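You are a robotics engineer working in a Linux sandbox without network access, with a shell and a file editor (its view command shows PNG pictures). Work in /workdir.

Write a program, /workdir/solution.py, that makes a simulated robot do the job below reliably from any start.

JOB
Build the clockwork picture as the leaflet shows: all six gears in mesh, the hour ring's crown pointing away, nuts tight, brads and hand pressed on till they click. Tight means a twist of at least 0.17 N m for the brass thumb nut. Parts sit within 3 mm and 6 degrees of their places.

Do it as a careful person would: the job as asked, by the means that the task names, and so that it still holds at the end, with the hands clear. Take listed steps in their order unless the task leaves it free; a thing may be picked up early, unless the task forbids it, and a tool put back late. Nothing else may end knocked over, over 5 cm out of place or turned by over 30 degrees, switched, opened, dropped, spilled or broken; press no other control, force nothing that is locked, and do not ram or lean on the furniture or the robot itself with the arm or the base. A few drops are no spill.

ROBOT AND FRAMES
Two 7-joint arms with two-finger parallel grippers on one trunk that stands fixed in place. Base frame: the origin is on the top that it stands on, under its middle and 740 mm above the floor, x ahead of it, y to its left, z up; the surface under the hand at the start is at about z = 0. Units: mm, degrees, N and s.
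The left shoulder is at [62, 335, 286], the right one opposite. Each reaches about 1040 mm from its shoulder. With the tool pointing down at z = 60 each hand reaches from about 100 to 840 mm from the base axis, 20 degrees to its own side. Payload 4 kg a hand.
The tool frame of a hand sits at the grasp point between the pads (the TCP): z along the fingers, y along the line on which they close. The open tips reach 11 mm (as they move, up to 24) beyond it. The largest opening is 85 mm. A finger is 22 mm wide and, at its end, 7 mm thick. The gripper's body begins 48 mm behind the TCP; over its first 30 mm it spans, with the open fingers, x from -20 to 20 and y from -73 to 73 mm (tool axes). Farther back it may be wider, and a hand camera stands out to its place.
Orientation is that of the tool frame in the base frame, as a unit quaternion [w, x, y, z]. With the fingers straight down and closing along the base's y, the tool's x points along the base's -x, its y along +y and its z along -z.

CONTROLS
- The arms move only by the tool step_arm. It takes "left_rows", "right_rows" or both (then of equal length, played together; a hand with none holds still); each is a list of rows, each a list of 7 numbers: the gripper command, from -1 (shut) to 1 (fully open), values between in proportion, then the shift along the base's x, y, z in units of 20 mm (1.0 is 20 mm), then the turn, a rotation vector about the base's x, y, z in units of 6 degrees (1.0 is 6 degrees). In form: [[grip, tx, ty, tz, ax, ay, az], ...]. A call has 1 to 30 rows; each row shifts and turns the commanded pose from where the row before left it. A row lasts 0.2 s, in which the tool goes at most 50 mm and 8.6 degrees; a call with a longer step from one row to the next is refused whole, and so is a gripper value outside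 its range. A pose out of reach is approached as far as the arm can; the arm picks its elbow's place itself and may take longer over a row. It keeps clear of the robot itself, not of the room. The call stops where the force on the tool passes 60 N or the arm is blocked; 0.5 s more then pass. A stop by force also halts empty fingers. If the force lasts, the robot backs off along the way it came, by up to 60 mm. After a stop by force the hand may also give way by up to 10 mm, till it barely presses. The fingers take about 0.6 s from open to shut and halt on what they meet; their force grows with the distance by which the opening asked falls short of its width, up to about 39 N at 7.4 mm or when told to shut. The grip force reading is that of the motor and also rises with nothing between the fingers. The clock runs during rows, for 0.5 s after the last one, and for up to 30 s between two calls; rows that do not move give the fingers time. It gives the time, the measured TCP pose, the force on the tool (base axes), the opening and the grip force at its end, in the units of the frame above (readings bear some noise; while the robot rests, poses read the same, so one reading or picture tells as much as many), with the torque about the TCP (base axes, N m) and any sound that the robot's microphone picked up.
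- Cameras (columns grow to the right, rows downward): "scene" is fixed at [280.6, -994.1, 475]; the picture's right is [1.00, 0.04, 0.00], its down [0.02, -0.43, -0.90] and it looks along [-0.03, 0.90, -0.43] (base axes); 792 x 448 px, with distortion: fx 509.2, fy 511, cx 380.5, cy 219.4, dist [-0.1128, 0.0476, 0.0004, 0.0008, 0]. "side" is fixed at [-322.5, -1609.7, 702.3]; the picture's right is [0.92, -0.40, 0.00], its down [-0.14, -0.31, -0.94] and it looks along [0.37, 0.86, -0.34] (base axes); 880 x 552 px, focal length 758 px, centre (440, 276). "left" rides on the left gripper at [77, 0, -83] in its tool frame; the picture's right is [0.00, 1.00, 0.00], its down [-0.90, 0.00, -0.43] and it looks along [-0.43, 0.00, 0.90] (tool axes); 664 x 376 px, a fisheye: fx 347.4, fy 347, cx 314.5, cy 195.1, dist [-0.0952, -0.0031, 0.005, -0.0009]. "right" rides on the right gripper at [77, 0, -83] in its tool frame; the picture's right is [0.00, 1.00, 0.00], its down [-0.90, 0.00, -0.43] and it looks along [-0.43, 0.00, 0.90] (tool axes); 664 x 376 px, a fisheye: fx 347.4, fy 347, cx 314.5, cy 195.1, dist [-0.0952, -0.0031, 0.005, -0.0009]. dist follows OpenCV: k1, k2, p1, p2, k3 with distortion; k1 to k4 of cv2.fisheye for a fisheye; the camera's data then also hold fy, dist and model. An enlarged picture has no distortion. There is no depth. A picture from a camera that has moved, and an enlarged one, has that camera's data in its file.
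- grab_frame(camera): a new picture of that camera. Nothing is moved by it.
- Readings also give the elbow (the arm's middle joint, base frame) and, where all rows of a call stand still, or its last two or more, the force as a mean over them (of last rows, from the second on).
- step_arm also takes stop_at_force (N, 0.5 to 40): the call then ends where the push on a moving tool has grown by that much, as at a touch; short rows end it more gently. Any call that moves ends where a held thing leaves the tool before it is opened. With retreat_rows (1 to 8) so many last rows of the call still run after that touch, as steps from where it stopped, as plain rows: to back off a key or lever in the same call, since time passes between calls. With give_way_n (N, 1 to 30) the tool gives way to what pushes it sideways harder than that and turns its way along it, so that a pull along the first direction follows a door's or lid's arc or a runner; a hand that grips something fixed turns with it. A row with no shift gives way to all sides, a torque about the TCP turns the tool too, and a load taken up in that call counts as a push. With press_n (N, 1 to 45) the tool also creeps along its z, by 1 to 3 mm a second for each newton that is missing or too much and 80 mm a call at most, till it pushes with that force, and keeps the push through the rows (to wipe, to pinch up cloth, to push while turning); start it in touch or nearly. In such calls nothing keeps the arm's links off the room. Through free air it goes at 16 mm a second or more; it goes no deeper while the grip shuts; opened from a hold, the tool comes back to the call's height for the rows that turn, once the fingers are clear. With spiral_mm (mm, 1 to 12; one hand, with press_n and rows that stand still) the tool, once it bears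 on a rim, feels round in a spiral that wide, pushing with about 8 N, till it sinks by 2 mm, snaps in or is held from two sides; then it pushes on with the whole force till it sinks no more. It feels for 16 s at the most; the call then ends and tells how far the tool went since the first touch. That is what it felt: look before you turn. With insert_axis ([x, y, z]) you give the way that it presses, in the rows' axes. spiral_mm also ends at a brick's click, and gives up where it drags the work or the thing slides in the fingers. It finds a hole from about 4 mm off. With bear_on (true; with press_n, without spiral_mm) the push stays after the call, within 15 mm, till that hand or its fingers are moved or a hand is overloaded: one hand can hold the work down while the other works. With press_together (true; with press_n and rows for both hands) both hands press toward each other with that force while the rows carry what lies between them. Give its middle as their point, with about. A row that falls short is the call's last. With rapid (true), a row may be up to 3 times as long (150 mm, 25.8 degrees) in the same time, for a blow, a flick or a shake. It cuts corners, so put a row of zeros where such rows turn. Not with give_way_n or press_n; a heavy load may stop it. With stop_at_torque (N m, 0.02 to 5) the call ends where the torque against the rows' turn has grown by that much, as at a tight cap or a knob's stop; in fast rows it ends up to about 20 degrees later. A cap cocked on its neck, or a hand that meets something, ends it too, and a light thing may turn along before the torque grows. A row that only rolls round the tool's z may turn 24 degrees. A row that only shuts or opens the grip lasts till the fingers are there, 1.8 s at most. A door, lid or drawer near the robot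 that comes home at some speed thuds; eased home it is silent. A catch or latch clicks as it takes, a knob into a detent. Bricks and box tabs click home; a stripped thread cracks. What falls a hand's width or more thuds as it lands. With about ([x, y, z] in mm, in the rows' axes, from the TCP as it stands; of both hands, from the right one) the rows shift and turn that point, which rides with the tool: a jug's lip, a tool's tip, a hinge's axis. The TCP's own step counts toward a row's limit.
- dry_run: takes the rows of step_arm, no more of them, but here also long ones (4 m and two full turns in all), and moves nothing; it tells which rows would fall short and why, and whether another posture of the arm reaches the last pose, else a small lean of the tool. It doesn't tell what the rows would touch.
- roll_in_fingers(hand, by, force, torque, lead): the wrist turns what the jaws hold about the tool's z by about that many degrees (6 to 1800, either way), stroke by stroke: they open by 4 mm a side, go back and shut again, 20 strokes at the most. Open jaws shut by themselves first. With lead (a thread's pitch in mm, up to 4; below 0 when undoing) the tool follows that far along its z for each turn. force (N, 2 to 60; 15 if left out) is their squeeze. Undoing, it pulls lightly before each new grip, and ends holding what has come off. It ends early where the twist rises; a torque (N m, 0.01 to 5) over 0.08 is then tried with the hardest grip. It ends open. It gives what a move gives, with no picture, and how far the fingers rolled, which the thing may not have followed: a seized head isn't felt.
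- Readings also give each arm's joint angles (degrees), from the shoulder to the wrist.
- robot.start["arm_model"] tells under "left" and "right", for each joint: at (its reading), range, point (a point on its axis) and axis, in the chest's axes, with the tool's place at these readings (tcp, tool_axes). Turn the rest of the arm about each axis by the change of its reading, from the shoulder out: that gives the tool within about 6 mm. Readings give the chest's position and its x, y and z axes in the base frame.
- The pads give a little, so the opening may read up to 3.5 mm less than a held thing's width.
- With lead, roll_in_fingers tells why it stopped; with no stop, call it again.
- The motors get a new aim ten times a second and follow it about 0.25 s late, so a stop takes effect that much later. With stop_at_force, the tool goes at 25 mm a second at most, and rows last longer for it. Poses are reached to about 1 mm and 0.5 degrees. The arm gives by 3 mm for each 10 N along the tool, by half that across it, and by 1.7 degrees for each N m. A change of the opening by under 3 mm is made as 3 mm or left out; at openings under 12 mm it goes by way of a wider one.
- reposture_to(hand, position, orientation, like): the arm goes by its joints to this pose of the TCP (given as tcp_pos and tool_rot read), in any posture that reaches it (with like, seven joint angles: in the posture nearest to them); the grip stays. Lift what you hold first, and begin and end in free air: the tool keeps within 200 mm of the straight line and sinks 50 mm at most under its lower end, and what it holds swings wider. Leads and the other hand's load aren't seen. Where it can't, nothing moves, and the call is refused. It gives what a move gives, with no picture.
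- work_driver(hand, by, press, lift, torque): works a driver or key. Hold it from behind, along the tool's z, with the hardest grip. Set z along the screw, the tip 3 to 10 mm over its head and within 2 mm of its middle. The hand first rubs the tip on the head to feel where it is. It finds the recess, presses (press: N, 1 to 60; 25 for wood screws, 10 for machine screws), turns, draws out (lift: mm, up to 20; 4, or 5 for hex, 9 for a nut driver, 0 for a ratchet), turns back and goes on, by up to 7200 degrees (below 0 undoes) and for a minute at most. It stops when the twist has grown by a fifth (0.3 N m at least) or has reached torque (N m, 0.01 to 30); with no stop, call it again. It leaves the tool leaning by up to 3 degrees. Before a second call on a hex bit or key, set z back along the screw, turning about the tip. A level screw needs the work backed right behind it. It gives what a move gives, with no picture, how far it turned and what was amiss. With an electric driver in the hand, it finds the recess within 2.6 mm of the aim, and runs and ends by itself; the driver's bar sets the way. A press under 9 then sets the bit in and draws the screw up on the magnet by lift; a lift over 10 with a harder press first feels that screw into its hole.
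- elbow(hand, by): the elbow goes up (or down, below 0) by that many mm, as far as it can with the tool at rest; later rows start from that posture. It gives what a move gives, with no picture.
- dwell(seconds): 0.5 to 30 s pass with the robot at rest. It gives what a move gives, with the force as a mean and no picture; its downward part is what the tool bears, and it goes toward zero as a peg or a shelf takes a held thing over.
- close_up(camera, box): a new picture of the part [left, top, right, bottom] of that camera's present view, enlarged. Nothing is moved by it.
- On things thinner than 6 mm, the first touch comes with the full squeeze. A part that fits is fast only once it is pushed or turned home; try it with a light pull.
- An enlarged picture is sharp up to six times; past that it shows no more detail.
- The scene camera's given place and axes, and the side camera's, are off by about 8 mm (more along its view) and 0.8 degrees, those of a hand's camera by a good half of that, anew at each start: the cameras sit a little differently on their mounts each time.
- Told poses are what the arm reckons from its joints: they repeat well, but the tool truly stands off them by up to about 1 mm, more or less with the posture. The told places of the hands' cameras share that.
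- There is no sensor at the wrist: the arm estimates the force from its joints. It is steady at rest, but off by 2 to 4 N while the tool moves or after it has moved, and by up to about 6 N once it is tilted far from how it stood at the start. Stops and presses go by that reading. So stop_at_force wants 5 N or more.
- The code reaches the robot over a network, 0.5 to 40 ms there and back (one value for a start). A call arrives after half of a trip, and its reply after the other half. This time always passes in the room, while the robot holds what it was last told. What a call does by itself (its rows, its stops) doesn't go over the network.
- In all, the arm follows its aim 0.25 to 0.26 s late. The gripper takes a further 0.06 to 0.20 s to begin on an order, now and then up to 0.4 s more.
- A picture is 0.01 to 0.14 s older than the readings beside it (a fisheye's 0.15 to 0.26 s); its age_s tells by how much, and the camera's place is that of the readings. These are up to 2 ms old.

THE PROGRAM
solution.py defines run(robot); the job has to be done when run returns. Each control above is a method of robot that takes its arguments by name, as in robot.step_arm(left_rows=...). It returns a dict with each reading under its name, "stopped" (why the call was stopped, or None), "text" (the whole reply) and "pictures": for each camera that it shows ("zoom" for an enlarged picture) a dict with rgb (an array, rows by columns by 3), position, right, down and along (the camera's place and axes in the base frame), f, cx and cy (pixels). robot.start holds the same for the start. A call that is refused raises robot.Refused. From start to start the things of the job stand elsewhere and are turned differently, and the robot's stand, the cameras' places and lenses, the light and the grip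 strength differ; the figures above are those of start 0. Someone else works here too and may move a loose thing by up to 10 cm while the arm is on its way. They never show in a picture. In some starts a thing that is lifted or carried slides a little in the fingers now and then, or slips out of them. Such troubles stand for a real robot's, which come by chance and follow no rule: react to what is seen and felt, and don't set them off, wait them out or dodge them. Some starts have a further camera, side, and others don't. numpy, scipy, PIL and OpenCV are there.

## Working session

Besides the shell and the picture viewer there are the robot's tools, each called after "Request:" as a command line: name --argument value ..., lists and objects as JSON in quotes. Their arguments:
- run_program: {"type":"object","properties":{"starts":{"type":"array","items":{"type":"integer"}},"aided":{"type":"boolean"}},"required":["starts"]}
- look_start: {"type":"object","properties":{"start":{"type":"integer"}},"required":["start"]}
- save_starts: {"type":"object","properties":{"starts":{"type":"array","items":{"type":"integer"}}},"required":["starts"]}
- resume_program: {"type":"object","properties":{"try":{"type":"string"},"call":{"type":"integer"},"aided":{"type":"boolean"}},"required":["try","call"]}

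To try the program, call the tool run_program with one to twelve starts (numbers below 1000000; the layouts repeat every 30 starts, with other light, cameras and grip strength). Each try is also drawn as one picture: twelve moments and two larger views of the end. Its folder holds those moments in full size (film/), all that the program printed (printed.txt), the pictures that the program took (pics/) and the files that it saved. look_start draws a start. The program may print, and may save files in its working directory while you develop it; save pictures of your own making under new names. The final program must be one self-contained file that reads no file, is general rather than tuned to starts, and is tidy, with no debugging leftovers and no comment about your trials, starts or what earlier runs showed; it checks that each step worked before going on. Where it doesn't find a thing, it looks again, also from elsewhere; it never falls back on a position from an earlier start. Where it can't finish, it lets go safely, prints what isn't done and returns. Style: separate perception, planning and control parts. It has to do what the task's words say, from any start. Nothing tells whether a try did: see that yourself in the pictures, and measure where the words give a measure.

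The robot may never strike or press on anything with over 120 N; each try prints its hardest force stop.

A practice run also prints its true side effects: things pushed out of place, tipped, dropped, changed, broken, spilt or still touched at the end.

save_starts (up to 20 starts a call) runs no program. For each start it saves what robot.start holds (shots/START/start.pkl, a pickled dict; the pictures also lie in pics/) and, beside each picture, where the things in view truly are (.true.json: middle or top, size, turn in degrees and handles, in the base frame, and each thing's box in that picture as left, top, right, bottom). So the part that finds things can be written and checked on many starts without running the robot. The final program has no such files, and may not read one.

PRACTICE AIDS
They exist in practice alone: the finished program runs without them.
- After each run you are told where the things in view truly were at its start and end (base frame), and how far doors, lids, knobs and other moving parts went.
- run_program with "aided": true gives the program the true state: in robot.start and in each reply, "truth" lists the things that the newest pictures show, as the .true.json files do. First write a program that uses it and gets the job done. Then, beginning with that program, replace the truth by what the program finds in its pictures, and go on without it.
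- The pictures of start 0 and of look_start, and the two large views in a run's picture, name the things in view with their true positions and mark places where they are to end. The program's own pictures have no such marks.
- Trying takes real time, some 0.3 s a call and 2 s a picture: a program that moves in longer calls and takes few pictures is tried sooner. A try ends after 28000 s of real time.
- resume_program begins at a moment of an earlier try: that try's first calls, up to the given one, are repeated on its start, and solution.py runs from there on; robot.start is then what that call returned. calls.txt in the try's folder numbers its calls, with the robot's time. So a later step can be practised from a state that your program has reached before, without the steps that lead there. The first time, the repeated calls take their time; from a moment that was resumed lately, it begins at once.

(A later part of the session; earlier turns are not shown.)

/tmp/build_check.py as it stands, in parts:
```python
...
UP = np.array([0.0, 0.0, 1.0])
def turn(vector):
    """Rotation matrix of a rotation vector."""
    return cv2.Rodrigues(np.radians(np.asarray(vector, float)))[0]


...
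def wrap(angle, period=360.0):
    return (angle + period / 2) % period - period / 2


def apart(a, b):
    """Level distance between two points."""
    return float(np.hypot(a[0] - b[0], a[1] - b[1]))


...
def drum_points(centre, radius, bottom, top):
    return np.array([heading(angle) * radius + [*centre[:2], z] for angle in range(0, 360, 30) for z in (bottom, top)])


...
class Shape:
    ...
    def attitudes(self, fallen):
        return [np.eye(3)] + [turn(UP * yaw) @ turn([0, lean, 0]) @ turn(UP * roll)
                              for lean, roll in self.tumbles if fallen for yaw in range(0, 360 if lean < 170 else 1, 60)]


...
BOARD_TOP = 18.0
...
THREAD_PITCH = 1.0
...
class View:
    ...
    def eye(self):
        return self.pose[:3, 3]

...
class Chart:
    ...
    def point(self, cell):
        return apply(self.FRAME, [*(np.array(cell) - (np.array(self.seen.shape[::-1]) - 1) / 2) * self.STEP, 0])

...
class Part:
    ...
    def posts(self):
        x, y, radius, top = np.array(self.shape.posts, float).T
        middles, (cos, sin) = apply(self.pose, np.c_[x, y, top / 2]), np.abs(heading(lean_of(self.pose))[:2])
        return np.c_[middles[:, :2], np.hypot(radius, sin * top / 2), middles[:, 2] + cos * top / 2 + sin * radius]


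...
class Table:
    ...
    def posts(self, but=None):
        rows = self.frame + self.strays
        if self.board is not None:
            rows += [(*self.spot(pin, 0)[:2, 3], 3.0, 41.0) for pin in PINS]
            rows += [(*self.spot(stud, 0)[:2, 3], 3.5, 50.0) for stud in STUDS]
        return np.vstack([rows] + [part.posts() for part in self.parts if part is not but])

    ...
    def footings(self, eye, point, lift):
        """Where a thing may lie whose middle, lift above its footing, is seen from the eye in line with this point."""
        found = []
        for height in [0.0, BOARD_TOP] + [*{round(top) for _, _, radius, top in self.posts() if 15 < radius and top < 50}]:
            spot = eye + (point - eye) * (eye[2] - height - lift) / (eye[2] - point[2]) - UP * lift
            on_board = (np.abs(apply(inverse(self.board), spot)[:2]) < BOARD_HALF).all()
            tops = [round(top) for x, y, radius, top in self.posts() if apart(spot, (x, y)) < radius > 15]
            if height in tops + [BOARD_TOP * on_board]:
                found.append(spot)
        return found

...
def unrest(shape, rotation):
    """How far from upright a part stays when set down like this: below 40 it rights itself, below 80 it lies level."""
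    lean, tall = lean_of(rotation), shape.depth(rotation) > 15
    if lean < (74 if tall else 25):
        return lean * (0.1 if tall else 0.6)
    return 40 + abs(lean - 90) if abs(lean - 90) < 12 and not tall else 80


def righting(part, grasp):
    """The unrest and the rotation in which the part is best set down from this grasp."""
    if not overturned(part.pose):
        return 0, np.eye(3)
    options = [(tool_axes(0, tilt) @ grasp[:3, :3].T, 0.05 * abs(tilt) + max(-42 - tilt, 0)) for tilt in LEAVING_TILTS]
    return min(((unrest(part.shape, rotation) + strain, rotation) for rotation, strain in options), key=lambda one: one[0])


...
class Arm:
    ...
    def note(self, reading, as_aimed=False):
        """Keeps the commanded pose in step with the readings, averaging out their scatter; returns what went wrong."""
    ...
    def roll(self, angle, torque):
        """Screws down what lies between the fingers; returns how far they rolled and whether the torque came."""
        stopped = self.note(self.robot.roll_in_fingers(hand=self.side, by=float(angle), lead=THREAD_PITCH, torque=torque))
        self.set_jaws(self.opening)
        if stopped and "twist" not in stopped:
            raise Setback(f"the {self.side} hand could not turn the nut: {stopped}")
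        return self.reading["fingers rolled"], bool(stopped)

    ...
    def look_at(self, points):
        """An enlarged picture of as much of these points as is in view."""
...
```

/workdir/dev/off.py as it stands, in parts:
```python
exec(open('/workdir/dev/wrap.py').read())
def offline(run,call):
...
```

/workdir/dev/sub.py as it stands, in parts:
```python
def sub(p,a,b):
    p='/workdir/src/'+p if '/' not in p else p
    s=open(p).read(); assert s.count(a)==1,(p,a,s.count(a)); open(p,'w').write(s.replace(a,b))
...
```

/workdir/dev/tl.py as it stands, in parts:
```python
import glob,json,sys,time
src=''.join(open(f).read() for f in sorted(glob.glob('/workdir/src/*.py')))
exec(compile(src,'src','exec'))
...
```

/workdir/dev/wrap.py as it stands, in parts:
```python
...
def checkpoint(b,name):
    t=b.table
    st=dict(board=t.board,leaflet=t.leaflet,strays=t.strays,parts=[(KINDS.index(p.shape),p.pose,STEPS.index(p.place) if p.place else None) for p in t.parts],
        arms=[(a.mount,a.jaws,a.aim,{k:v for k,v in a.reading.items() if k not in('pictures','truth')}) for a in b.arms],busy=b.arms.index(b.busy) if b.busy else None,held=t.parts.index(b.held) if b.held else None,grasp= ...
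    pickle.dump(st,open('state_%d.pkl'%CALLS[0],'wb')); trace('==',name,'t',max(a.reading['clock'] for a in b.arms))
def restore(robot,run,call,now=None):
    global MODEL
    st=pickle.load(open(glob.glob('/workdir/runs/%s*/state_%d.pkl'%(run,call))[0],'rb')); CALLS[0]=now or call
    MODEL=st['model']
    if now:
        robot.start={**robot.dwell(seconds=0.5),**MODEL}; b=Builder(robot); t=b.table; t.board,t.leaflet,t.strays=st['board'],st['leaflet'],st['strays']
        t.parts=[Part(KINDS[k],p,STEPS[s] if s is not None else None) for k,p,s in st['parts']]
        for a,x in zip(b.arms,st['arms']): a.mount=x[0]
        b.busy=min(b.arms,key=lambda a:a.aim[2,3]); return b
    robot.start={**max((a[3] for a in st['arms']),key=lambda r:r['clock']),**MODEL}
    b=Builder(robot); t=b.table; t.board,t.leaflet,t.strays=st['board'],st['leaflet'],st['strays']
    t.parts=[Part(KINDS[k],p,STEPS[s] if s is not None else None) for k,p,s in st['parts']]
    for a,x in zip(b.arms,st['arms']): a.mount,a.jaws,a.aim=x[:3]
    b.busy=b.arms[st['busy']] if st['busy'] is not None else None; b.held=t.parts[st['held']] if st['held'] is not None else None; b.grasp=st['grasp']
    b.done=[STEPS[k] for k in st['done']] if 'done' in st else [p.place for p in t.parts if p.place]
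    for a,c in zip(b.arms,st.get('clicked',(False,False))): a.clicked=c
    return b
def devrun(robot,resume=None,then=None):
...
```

```bash
cd /workdir && cat src/h_job.py
```

```text
# ======================================================================== the job

SAFE_HEIGHT = 335.0
CARRY_HEIGHT = 92.0
ATTEMPTS = 10
# Bearing, distance, height and twist of the poses from which an arm looks over the table.
OVERVIEWS = [(-35, 430, SAFE_HEIGHT, 0), (-30, 320, SAFE_HEIGHT, 140), (-55, 330, SAFE_HEIGHT, 120)]
SURVEYS = [(-62, 330, 250, 20), (-20, 290, 230, 0), (50, 290, 230, 0), (15, 430, SAFE_HEIGHT, 0),
           (15, 330, SAFE_HEIGHT, 140), (-30, 300, 250, 110)]
# Twist and height of the poses from which an arm looks at the rivets to calibrate its camera.
CALIBRATIONS = [(130, 200), (45, 115), (-45, 200), (-130, 115), (-90, 160), (0, 150), (90, 130)]
GLANCES = [(0, 220), (110, 160), (-110, 160)]  # the same for looking round a place where a part was lost


class Builder:
    def __init__(self, robot):
        self.arms = [Arm(robot, side) for side in ("left", "right")]
        self.reaches = [arm.reach for arm in self.arms]
        self.table = Table([reach.shoulder for reach in self.reaches])
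        self.busy = None   # the arm that is out over the table
        self.held = None   # the part in its fingers
        self.grasp = None  # the tool's pose in that part's frame
        self.ready = False  # whether the part can be fitted as it is held
        self.done = []

    # ---------------------------------------------------------------- getting about

    def travel(self, arm, goal):
        if self.busy not in (None, arm):
            self.park(self.busy)
        self.busy = arm
        if arm.cramped:
            self.straighten(arm)
        self.rise(arm)
        excess = arm.twist - np.clip(arm.twist, -TWIST_LIMIT, TWIST_LIMIT)
        if abs(excess) > 4:
            arm.go([pose_of(arm.aim[:3, 3], turn(-UP * excess) @ arm.aim[:3, :3])])
        poses = route(arm.reach, self.table, arm.aim, goal, arm.span, self.held)
        if poses is None:
            raise Setback(f"the {arm.side} arm has no clear way")
        arm.go(poses, pace=25 if self.held else 45)

    def rise(self, arm, height=CARRY_HEIGHT):
        if arm.aim[2, 3] < height - 3:
            arm.go([at_height(arm.aim, height)], pace=20)

    def straighten(self, arm):
        """Brings the arm, high above everything, into the posture that the plans count on."""
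        self.rise(arm, SAFE_HEIGHT + 25)
        arm.reposture(arm.reach.aloft(5, 330, SAFE_HEIGHT + 25))

    def park(self, arm):
        twist = np.clip(arm.twist * arm.reach.sign, -90, 90)
        self.travel(arm, arm.reach.aloft(50, 330, SAFE_HEIGHT, twist))
        self.busy = None

    def get_ready(self):
        for arm in self.arms:
            self.rise(arm, SAFE_HEIGHT + 25)
        for arm in self.arms:
            self.straighten(arm)
            self.park(arm)

    def tour(self, stops):
        """Takes each arm to its pose, leaving out those that it cannot get to."""
        for arm, pose in stops:
            try:
                self.travel(arm, pose)
            except Setback as why:
                trace("  skipped", why)
                continue
            yield arm

    # ---------------------------------------------------------------- finding things

    def find_everything(self):
        overviews = self.find_board()
        for arm in self.arms[::-1]:
            self.calibrate(arm)
            self.table.leaflet = find_leaflet([view.at(view.told @ own.mount) for own, view in overviews])
            for _ in self.tour((arm, arm.reach.aloft(*stance)) for stance in SURVEYS):
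                self.scan(arm)
        trace("found", len(self.table.parts), six(self.table.leaflet))

    def find_board(self):
        """Looks from high up till the board and the leaflet are found; returns the views and their arms."""
        overviews = []
        for swing in (0, 25, -25):
            stops = [(arm, arm.reach.aloft(angle + swing, *rest)) for arm in self.arms for angle, *rest in OVERVIEWS]
            overviews += [(arm, arm.look()) for arm in self.tour(stops)]
            board, leaflet = (find([view for _, view in overviews]) for find in (rough_board, find_leaflet))
            if board is not None and leaflet is not None:
                self.table.board, self.table.leaflet = board, leaflet
                return overviews
        raise Setback("the board and the leaflet are not both to be seen")

    def calibrate(self, arm):
        board, sightings = self.table.board, []
        for _ in self.tour((arm, arm.reach.above(board[:3, 3], *stance)) for stance in CALIBRATIONS):
            view = arm.look_at(apply(board, RIVETS * 1.15))
            points, pixels = find_rivets(view, board, rough=True)
            if len(points) >= 7:
                sightings.append((view, points, pixels))
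            if len(sightings) >= 4:
                mount, found, error = calibrate(sightings, board)
                trace("mount", six(mount), six(found), error, [len(s[1]) for s in sightings])
                if error < 0.25:
                    arm.mount, self.table.board = mount, found
                    return
                sightings.remove(min(sightings, key=lambda sighting: len(sighting[1])))
        raise Setback(f"the {arm.side} camera cannot make out the board's rivets")

    def scan(self, arm, lost=None):
        """Looks for parts that are not yet known; one of the lost kind may lie any way up, and anywhere."""
        view = arm.look()
        chart = Chart(view.without(self.table.bodies()))
        if chart.table is None:
            return
        for middle, radius in chart.blobs():
            if middle[0] > 0 and self.table.room(np.array([[*middle[:2], 0, 0]]), self.table.posts()) > 3:
                with contextlib.suppress(Setback):
                    found = identify(arm.look_at(drum_points(middle, radius + 12, 0, 20)), middle, radius, lost)
                    trace("    blob", middle[:2], radius, found and found[0].name, found and six(found[1]))
                    if found:
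                        self.table.add(Part(*found))
        if lost not in (None, RING) and not self.table.complete(lost):
            for point in Chart(view.without(self.table.decoys(lost))).spots(lost.colour, chart.table)[:4]:
                with contextlib.suppress(Setback):
                    if self.pick_out(arm, lost, self.table.footings(view.eye, point, 0.7 * lost.height)):
                        return

    def pick_out(self, arm, shape, points):
        """Looks for a part that lies at one of these points among other things; returns whether it is there."""
        if not points:
            return False
        view = arm.look_at(np.vstack([drum_points(point, shape.radius + 16, point[2], point[2] + 20) for point in points]))
        keep("pick", view, shape.name, points)
        fit = locate(view.without(self.table.decoys(shape)), shape, points, 8 + 0.3 * shape.radius, True)
        if fit:
            trace("    picked", six(fit.pose))
            self.table.add(Part(shape, fit.pose))
        return bool(fit)

    def search(self, shape, near=None):
        """Looks for a loose part of this kind, first round the given point and then everywhere."""
        stops = [(arm, arm.reach.aloft(*stance)) for arm in self.arms for stance in SURVEYS]
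        if near is not None:
            arm = self.busy
            stops = [(arm, arm.reach.above(near, twist * arm.reach.sign, height)) for twist, height in GLANCES] + stops
        self.rise(self.busy)
        for arm in self.arms:
            arm.set_jaws(FULL_OPENING)
        known = len(self.table.loose(shape))
        for arm in self.tour(stops):
            self.scan(arm, shape)
            if len(self.table.loose(shape)) > known:
                return

    def find_again(self, part):
        self.table.parts.remove(part)
        self.search(part.shape, part.middle * [1, 1, 0])

    def sight_board(self, arm):
        board = fit_board(arm.look_at(apply(self.table.board, RIVETS * 1.1)), self.table.board)
        if board is None:
            raise Setback("the board does not show")
        trace("  board", six(board))
        self.table.move_board(upright([*board[:2, 3], BOARD_TOP], yaw_of(board)))
        return board

    def look_at_part(self, arm, shape, pose, margin):
        return arm.look_at(apply(pose, drum_points((0, 0), shape.radius + margin, 0, shape.height)))

    def sight_held(self, arm, slack):
        """Measures how the part sits in the fingers."""
        shape, guess = self.held.shape, arm.pose @ inverse(self.grasp)
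        view = self.look_at_part(arm, shape, guess, 8)
        fit = measure_held(view, shape, guess, arm.pose @ pose_of(pinch_of(shape, self.grasp)), slack)
        trace("  held", six(inverse(arm.pose) @ guess)[:3], (np.array(difference(guess, fit.pose)) @ arm.pose[:3, :3]).ravel(), fit.quality, fit.extent)
        keep("held", view, shape.name, guess, arm.pose, fit.pose)
        if not fit.good:
            raise Setback(f"the {shape.name} does not show in the fingers")
        self.grasp = inverse(fit.pose) @ arm.pose

    def sight_seat(self, arm, place, yaw):
        """The pose of the part on this pin, seen from elsewhere too unless it sits right; None if there is none."""
        seat, pose = upright(self.table.spot(place.point, place.seat)[:3, 3], yaw), None
        others = self.tour((arm, arm.reach.above(seat[:3, 3], twist, 125)) for twist in (0, 80, -80))
        for _ in itertools.chain([arm], others):
            view = self.look_at_part(arm, place.shape, seat, 14)
            fit = measure_on_pin(view, place.shape, seat, place.mouth - place.seat)
            trace("  seat", six(inverse(seat) @ fit.pose), fit.quality, fit.extent)
            keep("seat", view, place.shape.name, seat, arm.pose, fit.pose)
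            if fit.good and fit.extent > 0.45:
                if pose is not None or sits_right(self.table, place, fit.pose):
                    return fit.pose
                pose = fit.pose
        return pose

    # ---------------------------------------------------------------- taking and leaving

    def sight_lying(self, arm, part, pose):
        """Measures the part under the hand; returns the tool's pose, made to follow it."""
        shape, before = part.shape, part.pose
        view = self.look_at_part(arm, shape, before, 14)
        fit = measure_resting(view, shape, before, 12, 25 if aslant(before) else 180)
        trace("  lies", shape.name, arm.side, six(fit.pose), fit.quality, fit.extent, arm.reach.stance(pose))
        keep("lies", view, shape.name, before, arm.pose, fit.pose)
        if not fit.good:
            self.find_again(part)
            raise Setback(f"the {shape.name} was not where it had been")
        axis = 2 if aslant(before) else 0
        spin = wrap(bearing(fit.pose[:, axis]) - bearing(before[:, axis])) if axis or shape.period == 360 else 0
        middle, part.pose = part.middle, fit.pose
        if apart(middle, part.middle) > 6 or abs(spin) > 8 or overturned(before) != overturned(fit.pose):
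            part.refused.clear()
            raise Setback(f"the {shape.name} has moved")
        return moved(spun(pose, middle, spin), part.middle - middle)

    def take(self, arm, part, grasp):
        name, pose, width = part.shape.name, part.pose @ grasp, part.width(grasp)
        room = self.table.hand_room(pose, width + PLAY, self.table.posts(but=part))
        opening = width + PLAY + np.clip(2 * (room - 4), 0, 7)
        part.refused.append(pose)
        self.rise(arm)
        arm.set_jaws(opening)
        self.travel(arm, moved(pose, UP * HOVER))
        pose = self.sight_lying(arm, part, pose)
        arm.go([moved(pose, UP * 30)], pace=20)
        if arm.feel(pose, 3.0) > 2.5:
            raise Setback(f"the fingers met something on their way down to the {name}")
        arm.grip(0)
        trace("  opening", arm.opening, arm.pose[:3, 3] - pose[:3, 3])
        if abs(arm.opening - width) > 3:
            arm.grip(opening)
            raise Setback(f"the fingers missed the {name}")
        self.held, self.grasp = part, inverse(part.pose) @ arm.pose
        part.refused.clear()
        if lean_of(pose) > 175 and lean_of(part.pose) < 5:
            self.sight_held(arm, (2, 1, 0.3, 0.3, 0.5, 3))

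    def holds(self, arm):
        return arm.opening > self.held.width(self.grasp) - 5

    def check_hold(self, arm):
        if not self.holds(arm):
            raise Setback(f"the {self.held.shape.name} slipped out of the fingers")

    def let_go(self, arm):
        part, self.held = self.held, None
        pose = arm.pose @ inverse(self.grasp)
        arm.grip(part.width(self.grasp) + PLAY)
        part.pose = pose

    def put_down(self, arm, place=None):
        """Sets the held part on a free spot; one that had fallen over is turned towards upright and looked at anew."""
        part, fallen = self.held, overturned(self.held.pose)
        attitudes = [righting(part, self.grasp)[1]] + [part.pose[:3, :3]] * fallen
        spots = (plan_resting(self.reaches, arm.reach, self.table, part, self.grasp, one, place) for one in attitudes)
        spot = next((spot for spot in spots if spot is not None), None)
        if spot is None:
            raise Setback("there is no free spot on the table")
        pose = spot @ self.grasp
        trace("  resting", apply(spot, part.shape.waist), lean_of(spot), arm.reach.stance(pose))
        self.travel(arm, at_height(pose, CARRY_HEIGHT))
        arm.go([moved(pose, UP * 15)], pace=20)
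        arm.feel(moved(pose, -2 * UP), 1.2)
        self.check_hold(arm)
        self.let_go(arm)
        part.pose = spot
        if fallen:
            self.find_again(part)

    def choose(self, place):
        """A part to take up and the plan for it: one to fit, else one to set down better, else one in its way."""
        parts = self.table.loose(place.shape)
        beside = [other for other in self.table.parts if other.place is None and other.shape is not place.shape
                  and any(apart(other.middle, part.middle) < other.shape.radius + 40 for part in parts)]
        fitting = functools.partial(plan_fitting, place=place)
        for planner, candidates in ((fitting, parts), (plan_fetching, parts), (plan_fetching, beside)):
            plans = [(plan, part) for part in candidates if (plan := planner(self.reaches, self.table, part))]
            if plans:
                (_, reach, grasp), part = max(plans, key=lambda one: one[0][0])
                return self.arms[self.reaches.index(reach)], part, grasp, planner is fitting
            if planner is plan_fetching and any(part.refused for part in parts):
                break
        for part in parts:
            part.refused.clear()
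        raise Setback(f"the {place.shape.name} is out of reach")

    def fetch(self, place):
        """Gets a part for this place into the fingers, first righting it or setting it within better reach."""
        for _ in range(6):
            if not self.table.loose(place.shape):
                self.search(place.shape)
            if not self.table.loose(place.shape):
                raise Setback(f"no {place.shape.name} is to be seen")
            arm, part, grasp, self.ready = self.choose(place)
            self.take(arm, part, grasp)
            if self.ready:
                return
            self.put_down(arm, place if part.shape is place.shape else None)
        raise Setback(f"the {place.shape.name} cannot be brought to its place")

    # ---------------------------------------------------------------- fitting

    def line_up(self, arm, place):
        """Brings the held part over its place; returns the pose in which it will be home."""
        ending = leavings(arm.reach, self.table, self.held, self.grasp, endings(self.table, place))[0][1]
        self.travel(arm, at_height(ending @ self.grasp, CARRY_HEIGHT))
        self.check_hold(arm)
        on_board = inverse(self.table.board) @ ending
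        board = self.sight_board(arm)
        self.sight_held(arm, (2, 0.5, 1.0, 0.4, 1.5, 3))
        return board @ on_board

    def lower(self, arm, seat, clearance):
        """Lowers the held part from this far above its seat till it touches; returns how far short it stays."""
        arm.go([moved(seat @ self.grasp, UP * clearance)], pace=15)
        short = arm.feel(moved(seat @ self.grasp, -UP), 1.2) - 1
        self.check_hold(arm)
        return short

    def slip_on(self, arm, place):
        """Puts the held part onto its pin, as far as it goes without force; returns the pose of its seat."""
        seat = self.line_up(arm, place)
        short = self.lower(arm, seat, place.mouth + 4 - place.seat)
        on_teeth = place.shape in GEARS and abs(short - GEAR_THICKNESS) < 2
        if short > place.rest and not on_teeth:
            arm.press(10, rows=2, spiral_mm=3)
            self.check_hold(arm)
            short = arm.pose[2, 3] - (seat @ self.grasp)[2, 3]
            trace("  spiral", short, (arm.pose - seat @ self.grasp)[:2, 3], arm.reading["stopped"])
        for share in (0.2, -0.2, 0.45) if place.shape in GEARS else ():
            if abs(short - GEAR_THICKNESS) < 2.5:
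                short = self.lower(arm, seat @ upright(np.zeros(3), share * place.shape.period), GEAR_THICKNESS + 3)
        trace("  short", short)
        if short > place.rest:
            raise Setback(f"the {place.shape.name} stopped {short:.1f} mm short of its seat")
        return seat

    def stand_over(self, arm, part, height, opening):
        """The upright pose at this height over a mounted part; the hand is brought above it if it is not there."""
        position = apply(part.pose, UP * height)
        if apart(arm.aim[:3, 3], position) < 4 and lean_of(arm.aim) > 175:
            return pose_of(position, tool_axes(bearing(arm.aim[:, 1]) - 90))
        grasp = pose_of(UP * height, DOWN)
        turns = [upright(part.pose[:3, 3], yaw) for yaw in ROUND_TURNS]
        pose = leavings(arm.reach, self.table, part, grasp, turns)[0][1] @ grasp
        arm.set_jaws(opening)
        self.travel(arm, at_height(pose, CARRY_HEIGHT))
        return pose

    def press_home(self, arm, part):
        """Presses on the part with the shut fingertips; returns whether it clicked."""
        self.rise(arm)
        top = self.stand_over(arm, part, part.shape.height + tip_reach(0), 0)
        arm.set_jaws(0)
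        arm.go([moved(top, UP * 12)], pace=10)
        arm.clicked = False
        arm.feel(moved(top, -6 * UP), 1.0)
        for force in (25, 35, 45):
            arm.press(force)
            trace("  press", force, arm.pose[:3, 3] - top[:3, 3], arm.reading[arm.side + "_wrist_force"])
            if arm.clicked:
                break
        self.rise(arm)
        arm.grip(FULL_OPENING)
        return arm.clicked

    def tighten(self, arm, nut):
        """Runs the nut down and tightens it; returns whether it then bears the twist."""
        for _ in range(6):
            pose = self.stand_over(arm, nut, NUT.grip_height + tip_reach(NUT.grip_width), NUT.grip_width + PLAY)
            if arm.feel(pose, 3.0) > 2.5:
                raise Setback("the fingers met something on their way down to the nut")
            short = max(nut.pose[2, 3] - nut.place.seat, 0)
            rolled, seized = arm.roll(min(360 * short / THREAD_PITCH + 180, 900), NUT_TORQUE)
            nut.pose = moved(nut.pose, -UP * min(rolled / 360 * THREAD_PITCH, short))
            if seized or short == 0:
                arm.roll(60, NUT_TORQUE)
                if arm.roll(45, NUT_PROOF)[1]:
                    return True
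        return False

    def mount(self, place):
        """Brings a part onto its pin and lets go of it."""
        if self.held is None:
            self.fetch(place)
        arm, part = self.busy, self.held
        arm.clicked = False
        self.slip_on(arm, place)
        self.let_go(arm)
        part.place, part.fixed = place, arm.clicked and place.shape in (BRAD, HAND)
        return part

    def fit(self, place):
        """One step of the leaflet, taken up where a setback may have left it."""
        part = self.table.occupant(place) or self.mount(place)
        arm, name = self.busy, place.shape.name
        if place.fast and not part.fixed:
            part.fixed = self.tighten(arm, part) if place.shape is NUT else self.press_home(arm, part)
        self.rise(arm)
        self.sight_board(arm)
        pose = self.sight_seat(arm, place, yaw_of(part.pose))
        if pose is None and not part.fixed:
            self.find_again(part)
            raise Setback(f"the {name} does not show in its place")
        part.pose = part.pose if pose is None else pose
        if pose is not None and not sits_right(self.table, place, pose):
            part.place = place if place.fast else None
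            raise Setback(f"the {name} does not sit right")
        if place.fast and not part.fixed:
            raise Setback(f"the {name} is not fast")

    def recover(self, place, attempt):
        """Looks for a part that has slipped out, or sets one down that will not go on, to take it anew."""
        arm, part = self.busy, self.held
        if part is None:
            return
        if self.holds(arm):
            if attempt % 2 or not self.ready:
                self.put_down(arm, place if part.shape is place.shape else None)
            return
        self.held, part.pose = None, arm.pose @ inverse(self.grasp)
        self.rise(arm)
        arm.grip(FULL_OPENING)
        over_pin = self.ready and apart(part.middle, self.table.spot(place.point, 0)[:3, 3]) < 15
        pose = self.sight_seat(arm, place, yaw_of(part.pose)) if over_pin else None
        if pose is None:
            self.find_again(part)
        else:
            part.pose, part.place = pose, place

    def build(self):
        for number, place in enumerate(STEPS):
            if place in self.done:
                continue
            checkpoint(self, f"step {number} {place.shape.name}")
            for attempt in range(ATTEMPTS):
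                try:
                    if attempt:
                        self.recover(place, attempt - 1)
                    self.fit(place)
                    break
                except Setback as why:
                    print("Setback:", why)
                    checkpoint(self, "setback")
            else:
                raise Setback(f"the {place.shape.name} could not be fitted")
            self.done.append(place)

    def withdraw(self):
        """Sets down what is held and takes the hand away from the work."""
        arm = self.busy
        if self.held:
            try:
                self.put_down(arm)
            except Setback:
                arm.feel(at_height(arm.aim, tip_reach(arm.opening)), 3.0)
                self.let_go(arm)
        if arm:
            self.park(arm)


def run(robot):
    builder = Builder(robot)
    for stages in ((builder.get_ready, builder.find_everything, builder.build), (builder.withdraw,)):
        try:
            for stage in stages:
                stage()
        except (Setback, robot.Refused) as why:
            print("Giving up:", why)
    missing = [place.shape.name for place in STEPS if place not in builder.done]
    print("Not done: " + ", ".join(missing) if missing else "The clockwork picture is built.")
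```

```bash
cd /workdir && cat dev/sub.py && cat > /tmp/ed.py <<'EOF'
exec(open('/workdir/dev/sub.py').read())
import re
def rep(f,a,b):
    p='/workdir/src/'+f; s=open(p).read(); assert s.count(a)==1,(f,a,s.count(a)); open(p,'w').write(s.replace(a,b))
rep('b_kit.py','''        return [np.eye(3)] + [turn(UP * yaw) @ turn([0, lean, 0]) @ turn(UP * roll)
                              for lean, roll in self.tumbles if fallen for yaw in range(0, 360 if lean < 170 else 1, 60)]''',
'''        """The rotations in which it may be found."""
        return [np.eye(3)] + [turn(UP * yaw) @ turn([0, lean, 0]) @ turn(UP * roll)
                              for lean, roll in (self.tumbles if fallen else ())
                              for yaw in range(0, 360 if lean < 170 else 1, 60)]''')
rep('f_plan.py','''        found = []
        for height in [0.0, BOARD_TOP] + [*{round(top) for _, _, radius, top in self.posts() if 15 < radius and top < 50}]:
''','''        found, broad = [], [post for post in self.posts() if post[2] > 15 and post[3] < 50]
        for height in sorted({0, BOARD_TOP, *(round(top) for *_, top in broad)}):
''')
rep('f_plan.py','''            tops = [round(top) for x, y, radius, top in self.posts() if apart(spot, (x, y)) < radius > 15]
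''','''            tops = [round(top) for x, y, radius, top in broad if apart(spot, (x, y)) < radius]
''')
rep('f_plan.py','''    return min(((unrest(part.shape, rotation) + strain, rotation) for rotation, strain in options), key=lambda one: one[0])
''','''    rated = [(unrest(part.shape, rotation) + strain, rotation) for rotation, strain in options]
    return min(rated, key=lambda one: one[0])
''')
rep('g_control.py','''        stopped = self.note(self.robot.roll_in_fingers(hand=self.side, by=float(angle), lead=THREAD_PITCH, torque=torque))
''','''        reading = self.robot.roll_in_fingers(hand=self.side, by=float(angle), lead=THREAD_PITCH, torque=torque)
        stopped = self.note(reading)
''')
rep('h_job.py','''        view = arm.look_at(np.vstack([drum_points(point, shape.radius + 16, point[2], point[2] + 20) for point in points]))
''','''        view = arm.look_at(np.vstack([drum_points(one, shape.radius + 16, one[2], one[2] + 20) for one in points]))
''')
s=open('/workdir/dev/wrap.py').read()
s=s.replace("clicked=[a.clicked for a in b.arms])","clicked=[a.clicked for a in b.arms],fixed=[p.fixed for p in t.parts],ready=b.ready)")
s=s.replace("    for a,c in zip(b.arms,st.get('clicked'","    b.ready=st.get('ready',True)\n    for p,f in zip(t.parts,st.get('fixed',[p.place is not None and p.place.fast and p.place in b.done for p in t.parts])): p.fixed=f\n    for a,c in zip(b.arms,st.get('clicked'")
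open('/workdir/dev/wrap.py','w').write(s)
EOF
python /tmp/ed.py && python dev/build.py /tmp/build_check.py && cp solution.py dev/flips_solution.py && cat > solution.py <<'EOF'
exec(open('/workdir/dev/wrap.py').read())
def run(robot): devrun(robot)
EOF
cat dev/tl.py | head -40; ls runs | tail -20
```

```text
def sub(p,a,b):
    p='/workdir/src/'+p if '/' not in p else p
    s=open(p).read(); assert s.count(a)==1,(p,a,s.count(a)); open(p,'w').write(s.replace(a,b))
def between(p,a,b,new):
    p='/workdir/src/'+p if '/' not in p else p
    s=open(p).read(); i=s.index(a); j=s.index(b,i) if b else len(s); open(p,'w').write(s[:i]+new+s[j:])
1815 lines; long: [] []
import glob,json,sys,time
src=''.join(open(f).read() for f in sorted(glob.glob('/workdir/src/*.py')))
exec(compile(src,'src','exec'))
np.set_printoptions(precision=2,suppress=True,linewidth=170)
def load(f):
    p=json.load(open(f[:-4]+'.json')); p['rgb']=cv2.imread(f)[:,:,::-1].copy(); return p
def draw(v,shape,pose,im=None,col=(0,255,255)):
    im=v.rgb.copy() if im is None else im
    e=visible_edges(shape,pose,v)[0]; uv=v.project(apply(pose,e[:,:3])); ok=v.sees(uv)
    for (u,w),o in zip(uv,ok):
        if abs(u)<5000 and abs(w)<5000: cv2.circle(im,(int(u*16),int(w*16)),24,col if o else (255,0,0),-1,cv2.LINE_AA,4)
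    return im
def sheet(ims,n,s,name='/workdir/pics/m.png'):
    out=[]
    for im in ims:
        k=s/max(im.shape[:2]); im=cv2.resize(im,None,fx=k,fy=k,interpolation=cv2.INTER_AREA); c=np.zeros((s,s,3),np.uint8); c[:im.shape[0],:im.shape[1]]=im[:s,:s]; out.append(c)
    while len(out)%n: out.append(np.zeros_like(out[0]))
    cv2.imwrite(name,np.vstack([np.hstack(out[i:i+n]) for i in range(0,len(out),n)])[:,:,::-1])
def six(p): return np.r_[p[:3,3],turn_vector(p[:3,:3])]
TOLD=pose_of([77.2,-1.1,-81.7],Rotation.from_matrix(np.array([[0,1,0],[-.9033,0,-.429],[-.429,0,.9033]]).T).as_matrix())
def revive(x):
    if isinstance(x,dict) and 'view' in x:
        v=View.__new__(View); v.__dict__.update(x['view']); lit=v.rgb.max(axis=2)>6
        v.tone=np.sqrt(v.rgb.astype(np.float32)/np.float32(max(np.median(v.rgb[lit]),30)))*100; return v
    if isinstance(x,list): return [revive(y) for y in x]
    return x
def loadlog(run):
    import pickle
    return revive(pickle.load(open(glob.glob('/workdir/runs/%s*/log.pkl'%run)[0],'rb')))
def truth_of(start):
    T={}
    for f in glob.glob(f'/workdir/shots/{start}/pics/*.true.json'):
        for t in json.load(open(f))['things']: T[(t['name'],tuple(t['centre']))]=t
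    return list(T.values())
017_start6
018_start6
019_start6
020_start6
021_start6
022_start6
023_start0
023_start1
023_start2
023_start3
024_start3
025_start4
025_start5
025_start6
025_start7
025_start8
025_start9
026_start4
027_start4
028_start4
```

Request:
run_program --starts '[6,34,35,37,38,39]' --aided true

```text
start 6: the program ran to its end; ended at 1318 s after 491 calls; force stops 0; side effects: none; picture: runs/029_start6/film.png
truly, at the start (base frame, mm): largest brass gear middle [393.0, 180.0, 14.0], turned 87.0 degrees; large pewter gear middle [130.0, -422.0, 7.0], turned -96.0 degrees; smallest copper gear middle [478.0, 289.0, 7.0], turned 115.0 degrees; medium brass gear middle [284.0, -259.0, 7.0], turned -104.0 degrees; small pewter gear middle [102.0, -225.0, 7.0], turned 19.0 degrees; broad copper gear middle [415.0, -400.0, 7.0], turned -42.0 degrees; copper spacer middle [97.0, 62.0, 7.0], turned -79.0 degrees; copper spacer middle [407.0, 397.0, 7.0], turned -131.0 degrees; hour ring middle [265.0, 302.0, 12.0], turned 0.0 degrees; enamel brad middle [155.0, -121.0, 6.0], turned -3.0 degrees; enamel brad middle [107.0, -113.0, 6.0], turned 136.0 degrees; enamel brad middle [242.0, -187.0, 6.0], turned -6.0 degrees; enamel brad middle [152.0, -41.0, 6.0], turned 146.0 degrees; enamel brad middle [438.0, -8.0, 6.0], turned -83.0 degrees; brass thumb nut middle [183.0, 14.0, 7.0], turned -132.0 degrees; brass thumb nut middle [159.0, 327.0, 7.0], turned -108.0 degrees
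truly, at the end (base frame, mm): largest brass gear middle [314.0, 72.0, 34.0], turned 30.0 degrees; large pewter gear middle [327.0, 15.0, 27.0], turned 32.0 degrees; smallest copper gear middle [292.0, -10.0, 27.0], turned 94.0 degrees; medium brass gear middle [283.0, -46.0, 27.0], turned -3.0 degrees; small pewter gear middle [321.0, -58.0, 27.0], turned -51.0 degrees; broad copper gear middle [347.0, -91.0, 27.0], turned 116.0 degrees; copper spacer middle [261.0, 72.0, 25.0], turned -79.0 degrees; copper spacer middle [368.0, 72.0, 25.0], turned -27.0 degrees; hour ring middle [321.0, 71.0, 34.0], turned -90.0 degrees; enamel brad middle [282.0, -46.0, 40.0], turned 106.0 degrees; enamel brad middle [292.0, -10.0, 40.0], turned -59.0 degrees; enamel brad middle [347.0, -91.0, 40.0], turned -30.0 degrees; enamel brad middle [327.0, 15.0, 40.0], turned -134.0 degrees; enamel brad middle [320.0, -58.0, 40.0], turned 151.0 degrees; brass thumb nut middle [367.0, 72.0, 44.0], turned -167.0 degrees; brass thumb nut middle [261.0, 71.0, 44.0], turned 57.0 degrees
[491] DONE 17

start 34: the program ran to its end; ended at 1364 s after 514 calls; force stops 0; side effects: none; picture: runs/029_start34/film.png
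truly, at the start (base frame, mm): largest brass gear middle [144.0, 25.0, 14.0], turned -136.0 degrees; large pewter gear middle [128.0, -456.0, 7.0], turned -116.0 degrees; smallest copper gear middle [292.0, 184.0, 7.0], turned -169.0 degrees; medium brass gear middle [121.0, -136.0, 7.0], turned -94.0 degrees; small pewter gear middle [316.0, -327.0, 7.0], turned 108.0 degrees; broad copper gear middle [311.0, -218.0, 7.0], turned -31.0 degrees; copper spacer middle [233.0, 199.0, 7.0], turned 161.0 degrees; copper spacer middle [400.0, 352.0, 7.0], turned -95.0 degrees; hour ring middle [265.0, 302.0, 12.0], turned 0.0 degrees; enamel brad middle [300.0, -390.0, 6.0], turned -167.0 degrees; enamel brad middle [164.0, -55.0, 6.0], turned -39.0 degrees; enamel brad middle [460.0, -170.0, 6.0], turned 146.0 degrees; enamel brad middle [447.0, 30.0, 6.0], turned -123.0 degrees; enamel brad middle [169.0, 369.0, 6.0], turned 131.0 degrees; brass thumb nut middle [318.0, 486.0, 7.0], turned 3.0 degrees; brass thumb nut middle [364.0, 198.0, 7.0], turned 39.0 degrees
truly, at the end (base frame, mm): largest brass gear middle [315.0, 72.0, 34.0], turned -72.0 degrees; large pewter gear middle [327.0, 15.0, 27.0], turned 125.0 degrees; smallest copper gear middle [291.0, -9.0, 27.0], turned -151.0 degrees; medium brass gear middle [282.0, -45.0, 27.0], turned -3.0 degrees; small pewter gear middle [320.0, -58.0, 27.0], turned 69.0 degrees; broad copper gear middle [347.0, -91.0, 27.0], turned 27.0 degrees; copper spacer middle [262.0, 71.0, 25.0], turned -154.0 degrees; copper spacer middle [367.0, 72.0, 25.0], turned -47.0 degrees; hour ring middle [322.0, 72.0, 34.0], turned -90.0 degrees; enamel brad middle [320.0, -57.0, 40.0], turned -150.0 degrees; enamel brad middle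 [327.0, 15.0, 40.0], turned 75.0 degrees; enamel brad middle [282.0, -45.0, 40.0], turned 45.0 degrees; enamel brad middle [292.0, -9.0, 40.0], turned -30.0 degrees; enamel brad middle [347.0, -91.0, 40.0], turned -165.0 degrees; brass thumb nut middle [262.0, 72.0, 44.0], turned -13.0 degrees; brass thumb nut middle [368.0, 72.0, 44.0], turned 123.0 degrees
[143] Setback: the fingers missed the large pewter gear
[149] Setback: the large pewter gear was not where it had been
[514] DONE 17

start 35: the program ran to its end; ended at 1249 s after 485 calls; force stops 0; side effects: none; picture: runs/029_start35/film.png
truly, at the start (base frame, mm): largest brass gear middle [379.0, 222.0, 14.0], turned -81.0 degrees; large pewter gear middle [90.0, -144.0, 7.0], turned -116.0 degrees; smallest copper gear middle [428.0, 346.0, 7.0], turned -20.0 degrees; medium brass gear middle [230.0, -214.0, 7.0], turned -69.0 degrees; small pewter gear middle [251.0, -308.0, 7.0], turned 92.0 degrees; broad copper gear middle [370.0, -278.0, 7.0], turned 116.0 degrees; copper spacer middle [251.0, 455.0, 7.0], turned -99.0 degrees; copper spacer middle [139.0, 221.0, 7.0], turned -174.0 degrees; hour ring middle [265.0, 302.0, 12.0], turned 0.0 degrees; enamel brad middle [147.0, -278.0, 6.0], turned 82.0 degrees; enamel brad middle [161.0, 15.0, 6.0], turned -141.0 degrees; enamel brad middle [429.0, -173.0, 6.0], turned -99.0 degrees; enamel brad middle [536.0, -311.0, 6.0], turned -20.0 degrees; enamel brad middle [580.0, 272.0, 6.0], turned -33.0 degrees; brass thumb nut middle [364.0, 340.0, 7.0], turned 176.0 degrees; brass thumb nut middle [271.0, 177.0, 7.0], turned 108.0 degrees
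truly, at the end (base frame, mm): largest brass gear middle [314.0, 73.0, 34.0], turned 120.0 degrees; large pewter gear middle [327.0, 16.0, 27.0], turned -48.0 degrees; smallest copper gear middle [292.0, -9.0, 27.0], turned -86.0 degrees; medium brass gear middle [282.0, -45.0, 27.0], turned -4.0 degrees; small pewter gear middle [320.0, -57.0, 27.0], turned -170.0 degrees; broad copper gear middle [346.0, -91.0, 27.0], turned -132.0 degrees; copper spacer middle [261.0, 72.0, 25.0], turned -98.0 degrees; copper spacer middle [367.0, 73.0, 25.0], turned -169.0 degrees; hour ring middle [321.0, 73.0, 34.0], turned -90.0 degrees; enamel brad middle [347.0, -90.0, 40.0], turned -75.0 degrees; enamel brad middle [327.0, 16.0, 40.0], turned 120.0 degrees; enamel brad middle [291.0, -9.0, 40.0], turned -179.0 degrees; enamel brad middle [282.0, -44.0, 40.0], turned 90.0 degrees; enamel brad middle [320.0, -57.0, 40.0], turned -150.0 degrees; brass thumb nut middle [261.0, 72.0, 44.0], turned 168.0 degrees; brass thumb nut middle [367.0, 73.0, 44.0], turned 62.0 degrees
[281] Setback: the fingers missed the enamel brad
[290] Setback: the enamel brad was not where it had been
[485] DONE 17

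start 37: the program ran to its end; ended at 1368 s after 509 calls; force stops 0; side effects: none; picture: runs/029_start37/film.png
truly, at the start (base frame, mm): largest brass gear middle [398.0, 126.0, 14.0], turned 49.0 degrees; large pewter gear middle [373.0, -683.0, 7.0], turned 83.0 degrees; smallest copper gear middle [602.0, 37.0, 7.0], turned 88.0 degrees; medium brass gear middle [250.0, -622.0, 7.0], turned 119.0 degrees; small pewter gear middle [488.0, -581.0, 7.0], turned -46.0 degrees; broad copper gear middle [276.0, -406.0, 7.0], turned 96.0 degrees; copper spacer middle [117.0, 9.0, 7.0], turned -137.0 degrees; copper spacer middle [117.0, -35.0, 7.0], turned 13.0 degrees; hour ring middle [265.0, 102.0, 12.0], turned 0.0 degrees; enamel brad middle [207.0, -293.0, 6.0], turned -171.0 degrees; enamel brad middle [151.0, -420.0, 6.0], turned -148.0 degrees; enamel brad middle [195.0, -553.0, 6.0], turned -131.0 degrees; enamel brad middle [542.0, -508.0, 6.0], turned -65.0 degrees; enamel brad middle [234.0, -22.0, 6.0], turned -105.0 degrees; brass thumb nut middle [389.0, -7.0, 7.0], turned 51.0 degrees; brass thumb nut middle [135.0, 202.0, 7.0], turned -14.0 degrees
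truly, at the end (base frame, mm): largest brass gear middle [315.0, -128.0, 34.0], turned 144.0 degrees; large pewter gear middle [327.0, -184.0, 27.0], turned -94.0 degrees; smallest copper gear middle [291.0, -209.0, 27.0], turned 142.0 degrees; medium brass gear middle [282.0, -245.0, 27.0], turned 169.0 degrees; small pewter gear middle [320.0, -257.0, 27.0], turned 17.0 degrees; broad copper gear middle [346.0, -291.0, 27.0], turned -138.0 degrees; copper spacer middle [261.0, -127.0, 25.0], turned -19.0 degrees; copper spacer middle [367.0, -128.0, 25.0], turned 74.0 degrees; hour ring middle [321.0, -127.0, 34.0], turned -90.0 degrees; enamel brad middle [291.0, -209.0, 40.0], turned 75.0 degrees; enamel brad middle [346.0, -291.0, 40.0], turned 135.0 degrees; enamel brad middle [320.0, -257.0, 40.0], turned -60.0 degrees; enamel brad middle [282.0, -245.0, 40.0], turned 105.0 degrees; enamel brad middle [327.0, -185.0, 40.0], turned 165.0 degrees; brass thumb nut middle [367.0, -128.0, 44.0], turned 42.0 degrees; brass thumb nut middle [261.0, -128.0, 44.0], turned 180.0 degrees
[509] DONE 17

start 38: the program ran to its end; ended at 1274 s after 471 calls; force stops 0; side effects: none; picture: runs/029_start38/film.png
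truly, at the start (base frame, mm): largest brass gear middle [461.0, 197.0, 14.0], turned 169.0 degrees; large pewter gear middle [79.0, -475.0, 7.0], turned 39.0 degrees; smallest copper gear middle [375.0, 76.0, 7.0], turned 8.0 degrees; medium brass gear middle [66.0, -174.0, 7.0], turned -175.0 degrees; small pewter gear middle [492.0, -380.0, 7.0], turned 39.0 degrees; broad copper gear middle [145.0, -181.0, 7.0], turned -174.0 degrees; copper spacer middle [463.0, -125.0, 7.0], turned 30.0 degrees; copper spacer middle [299.0, 94.0, 7.0], turned 91.0 degrees; hour ring middle [265.0, 202.0, 12.0], turned 0.0 degrees; enamel brad middle [393.0, -469.0, 6.0], turned -142.0 degrees; enamel brad middle [310.0, -380.0, 6.0], turned 11.0 degrees; enamel brad middle [279.0, -321.0, 6.0], turned 143.0 degrees; enamel brad middle [460.0, -544.0, 6.0], turned 89.0 degrees; enamel brad middle [437.0, 7.0, 6.0], turned -100.0 degrees; brass thumb nut middle [382.0, 214.0, 7.0], turned 58.0 degrees; brass thumb nut middle [161.0, 101.0, 7.0], turned -53.0 degrees
truly, at the end (base frame, mm): largest brass gear middle [315.0, -27.0, 34.0], turned -123.0 degrees; large pewter gear middle [327.0, -84.0, 27.0], turned 141.0 degrees; smallest copper gear middle [292.0, -109.0, 27.0], turned -31.0 degrees; medium brass gear middle [283.0, -144.0, 27.0], turned -16.0 degrees; small pewter gear middle [320.0, -156.0, 27.0], turned -36.0 degrees; broad copper gear middle [346.0, -190.0, 27.0], turned -142.0 degrees; copper spacer middle [262.0, -27.0, 25.0], turned -160.0 degrees; copper spacer middle [369.0, -27.0, 25.0], turned 137.0 degrees; hour ring middle [322.0, -27.0, 34.0], turned -90.0 degrees; enamel brad middle [327.0, -84.0, 40.0], turned 45.0 degrees; enamel brad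 middle [347.0, -190.0, 40.0], turned 15.0 degrees; enamel brad middle [320.0, -156.0, 40.0], turned -105.0 degrees; enamel brad middle [292.0, -108.0, 40.0], turned 165.0 degrees; enamel brad middle [282.0, -144.0, 40.0], turned -15.0 degrees; brass thumb nut middle [368.0, -27.0, 44.0], turned 121.0 degrees; brass thumb nut middle [262.0, -27.0, 44.0], turned 148.0 degrees
[471] DONE 17

start 39: the program ran to its end; ended at 1273 s after 454 calls; force stops 0; side effects: none; picture: runs/029_start39/film.png
truly, at the start (base frame, mm): largest brass gear middle [438.0, 314.0, 14.0], turned -81.0 degrees; large pewter gear middle [151.0, -51.0, 7.0], turned 126.0 degrees; smallest copper gear middle [381.0, 392.0, 7.0], turned -176.0 degrees; medium brass gear middle [218.0, -300.0, 7.0], turned -157.0 degrees; small pewter gear middle [335.0, -163.0, 7.0], turned 58.0 degrees; broad copper gear middle [483.0, -220.0, 7.0], turned 103.0 degrees; copper spacer middle [145.0, 208.0, 7.0], turned 88.0 degrees; copper spacer middle [165.0, 140.0, 7.0], turned -166.0 degrees; hour ring middle [270.0, 403.0, 12.0], turned -7.0 degrees; enamel brad middle [198.0, 133.0, 6.0], turned 2.0 degrees; enamel brad middle [407.0, -160.0, 6.0], turned 80.0 degrees; enamel brad middle [32.0, -108.0, 6.0], turned 120.0 degrees; enamel brad middle [335.0, -320.0, 6.0], turned 48.0 degrees; enamel brad middle [496.0, 446.0, 6.0], turned -145.0 degrees; brass thumb nut middle [425.0, 230.0, 7.0], turned -161.0 degrees; brass thumb nut middle [265.0, 265.0, 7.0], turned -24.0 degrees
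truly, at the end (base frame, mm): largest brass gear middle [316.0, 172.0, 34.0], turned -137.0 degrees; large pewter gear middle [328.0, 115.0, 27.0], turned -122.0 degrees; smallest copper gear middle [293.0, 91.0, 27.0], turned 83.0 degrees; medium brass gear middle [283.0, 55.0, 27.0], turned 132.0 degrees; small pewter gear middle [321.0, 43.0, 27.0], turned 120.0 degrees; broad copper gear middle [347.0, 9.0, 27.0], turned -103.0 degrees; copper spacer middle [263.0, 172.0, 25.0], turned -105.0 degrees; copper spacer middle [369.0, 171.0, 25.0], turned 17.0 degrees; hour ring middle [322.0, 173.0, 34.0], turned -90.0 degrees; enamel brad middle [283.0, 55.0, 40.0], turned -120.0 degrees; enamel brad middle [327.0, 115.0, 40.0], turned 16.0 degrees; enamel brad middle [347.0, 9.0, 40.0], turned 104.0 degrees; enamel brad middle [321.0, 43.0, 40.0], turned 135.0 degrees; enamel brad middle [292.0, 91.0, 40.0], turned 89.0 degrees; brass thumb nut middle [368.0, 172.0, 44.0], turned 162.0 degrees; brass thumb nut middle [262.0, 172.0, 44.0], turned -74.0 degrees
[454] DONE 17
```

```bash
cd /workdir && ls runs/029_start6 && ls dev && for s in 6 34 35 37 38 39; do echo == $s; grep -c . runs/029_start$s/trace.txt; grep -E "Setback|spiral|MISS|skipped|resting" runs/029_start$s/trace.txt | cut -c1-200; done
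```

```text
calls.txt
film
film.png
log.pkl
pics
printed.txt
solution.py
state_100.pkl
state_116.pkl
state_146.pkl
state_162.pkl
state_178.pkl
state_194.pkl
state_211.pkl
state_235.pkl
state_257.pkl
state_279.pkl
state_302.pkl
state_325.pkl
state_342.pkl
state_371.pkl
state_388.pkl
state_413.pkl
state_454.pkl
trace.txt
__pycache__
ba0.py
ba1.py
ba2.py
build.py
flips_solution.py
leaf.py
lib0.py
meas.py
meas2.py
meas3.py
meas4.py
mont.py
obs.pkl
off.py
ringheld.pkl
rows.pkl
src_v025
src_v027
sub.py
t1.py
t10.py
t11.py
t12.py
t13.py
t2.py
t3.py
t3b.py
t4.py
t5.py
t6.py
t7.py
t8.py
t9.py
tl.py
wrap.py
x.pkl
== 6
288
[122]   resting [ 196.22 -269.5     3.  ] 0.0 [ 21.58 335.84   2.57  -1.78  35.02]
[348]   resting [135.02  59.2    7.  ] 0.0 [ 80.21 458.03  47.19   4.86  11.87]
[384]   spiral -0.86 [-0.83 -1.9 ] stopped in row 2 (right hand): it sank and bears again, or is held from two sides; the commanded pose is now the measured one
[420]   resting [223.88 179.79   8.68] 0.0 [ 67.55 677.99  17.57 -17.3   27.93]
[460]   resting [133.9   59.01   5.5 ] 0.0 [ 79.39 506.16  34.03   0.55  20.27]
== 34
303
[129]   resting [ 197.51 -301.05    3.  ] 0.0 [  8.13 291.58  22.33  -3.41  27.99]
[143] Setback: the fingers missed the large pewter gear
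[149] Setback: the large pewter gear was not where it had been
[206]   resting [ 316.29 -299.76    3.  ] 0.0 [  5.49 319.59  51.87  -5.4   11.76]
[319]   resting [ 314.46 -180.53    4.1 ] 0.0 [ 33.04 357.9   45.39  11.71  12.27]
[356]   resting [192.77 239.11   4.1 ] 0.0 [ 71.44 674.8   33.82 -30.73  19.92]
[416]   spiral -0.76 [-0.35 -1.55] stopped in row 2 (right hand): it sank and bears again, or is held from two sides; the commanded pose is now the measured one
[433]   spiral -0.99 [ 2.49 -1.31] stopped in row 2 (right hand): it sank and bears again, or is held from two sides; the commanded pose is now the measured one
== 35
290
[281] Setback: the fingers missed the enamel brad
[290] Setback: the enamel brad was not where it had been
[318]   resting [ 195.51 -209.69    4.1 ] 0.0 [-74.97 664.84  34.67   5.04  20.08]
[371]   resting [315.35 180.06   7.  ] 0.0 [-23.57 347.23  47.87  33.72  12.16]
[391]   spiral -0.46 [-0.74 -1.67] stopped in row 2 (right hand): it sank and bears again, or is held from two sides; the commanded pose is now the measured one
== 37
293
[136]   resting [466.77   9.09   3.  ] 0.0 [-26.19 496.26  40.88  96.13  20.03]
[198]   resting [ 345.49 -410.33    3.  ] 0.0 [-16.7  360.24  50.42  -3.29  12.12]
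[297]   resting [ 345.54 -380.25    4.1 ] 0.0 [ -0.84 330.07  46.14  45.69  12.07]
[331]   resting [ 345.84 -380.51    4.1 ] 0.0 [-16.8  436.07  15.87 -12.81  28.09]
[365]   resting [136.91 -49.83   7.  ] 0.0 [-78.16 450.82  46.63   2.93  12.02]
[393]   resting [195.56 -79.96   7.  ] 0.0 [-69.58 492.3   46.69  14.46  11.98]
[413]   spiral -0.22 [-1.94  1.61] stopped in row 2 (left hand): it sank and bears again, or is held from two sides; the commanded pose is now the measured one
== 38
277
[125]   resting [ 194.56 -309.31    3.  ] 0.0 [ 12.24 287.59  21.76   2.94  28.08]
[314]   resting [ 315.43 -279.69    4.1 ] 0.0 [ 17.56 314.36  45.11  27.77  11.99]
[376]   spiral -0.57 [-0.05  1.5 ] stopped in row 2 (left hand): it sank and bears again, or is held from two sides; the commanded pose is now the measured one
== 39
275
[335]   spiral -0.65 [ 0.13 -2.06] stopped in row 2 (right hand): it sank and bears again, or is held from two sides; the commanded pose is now the measured one
```

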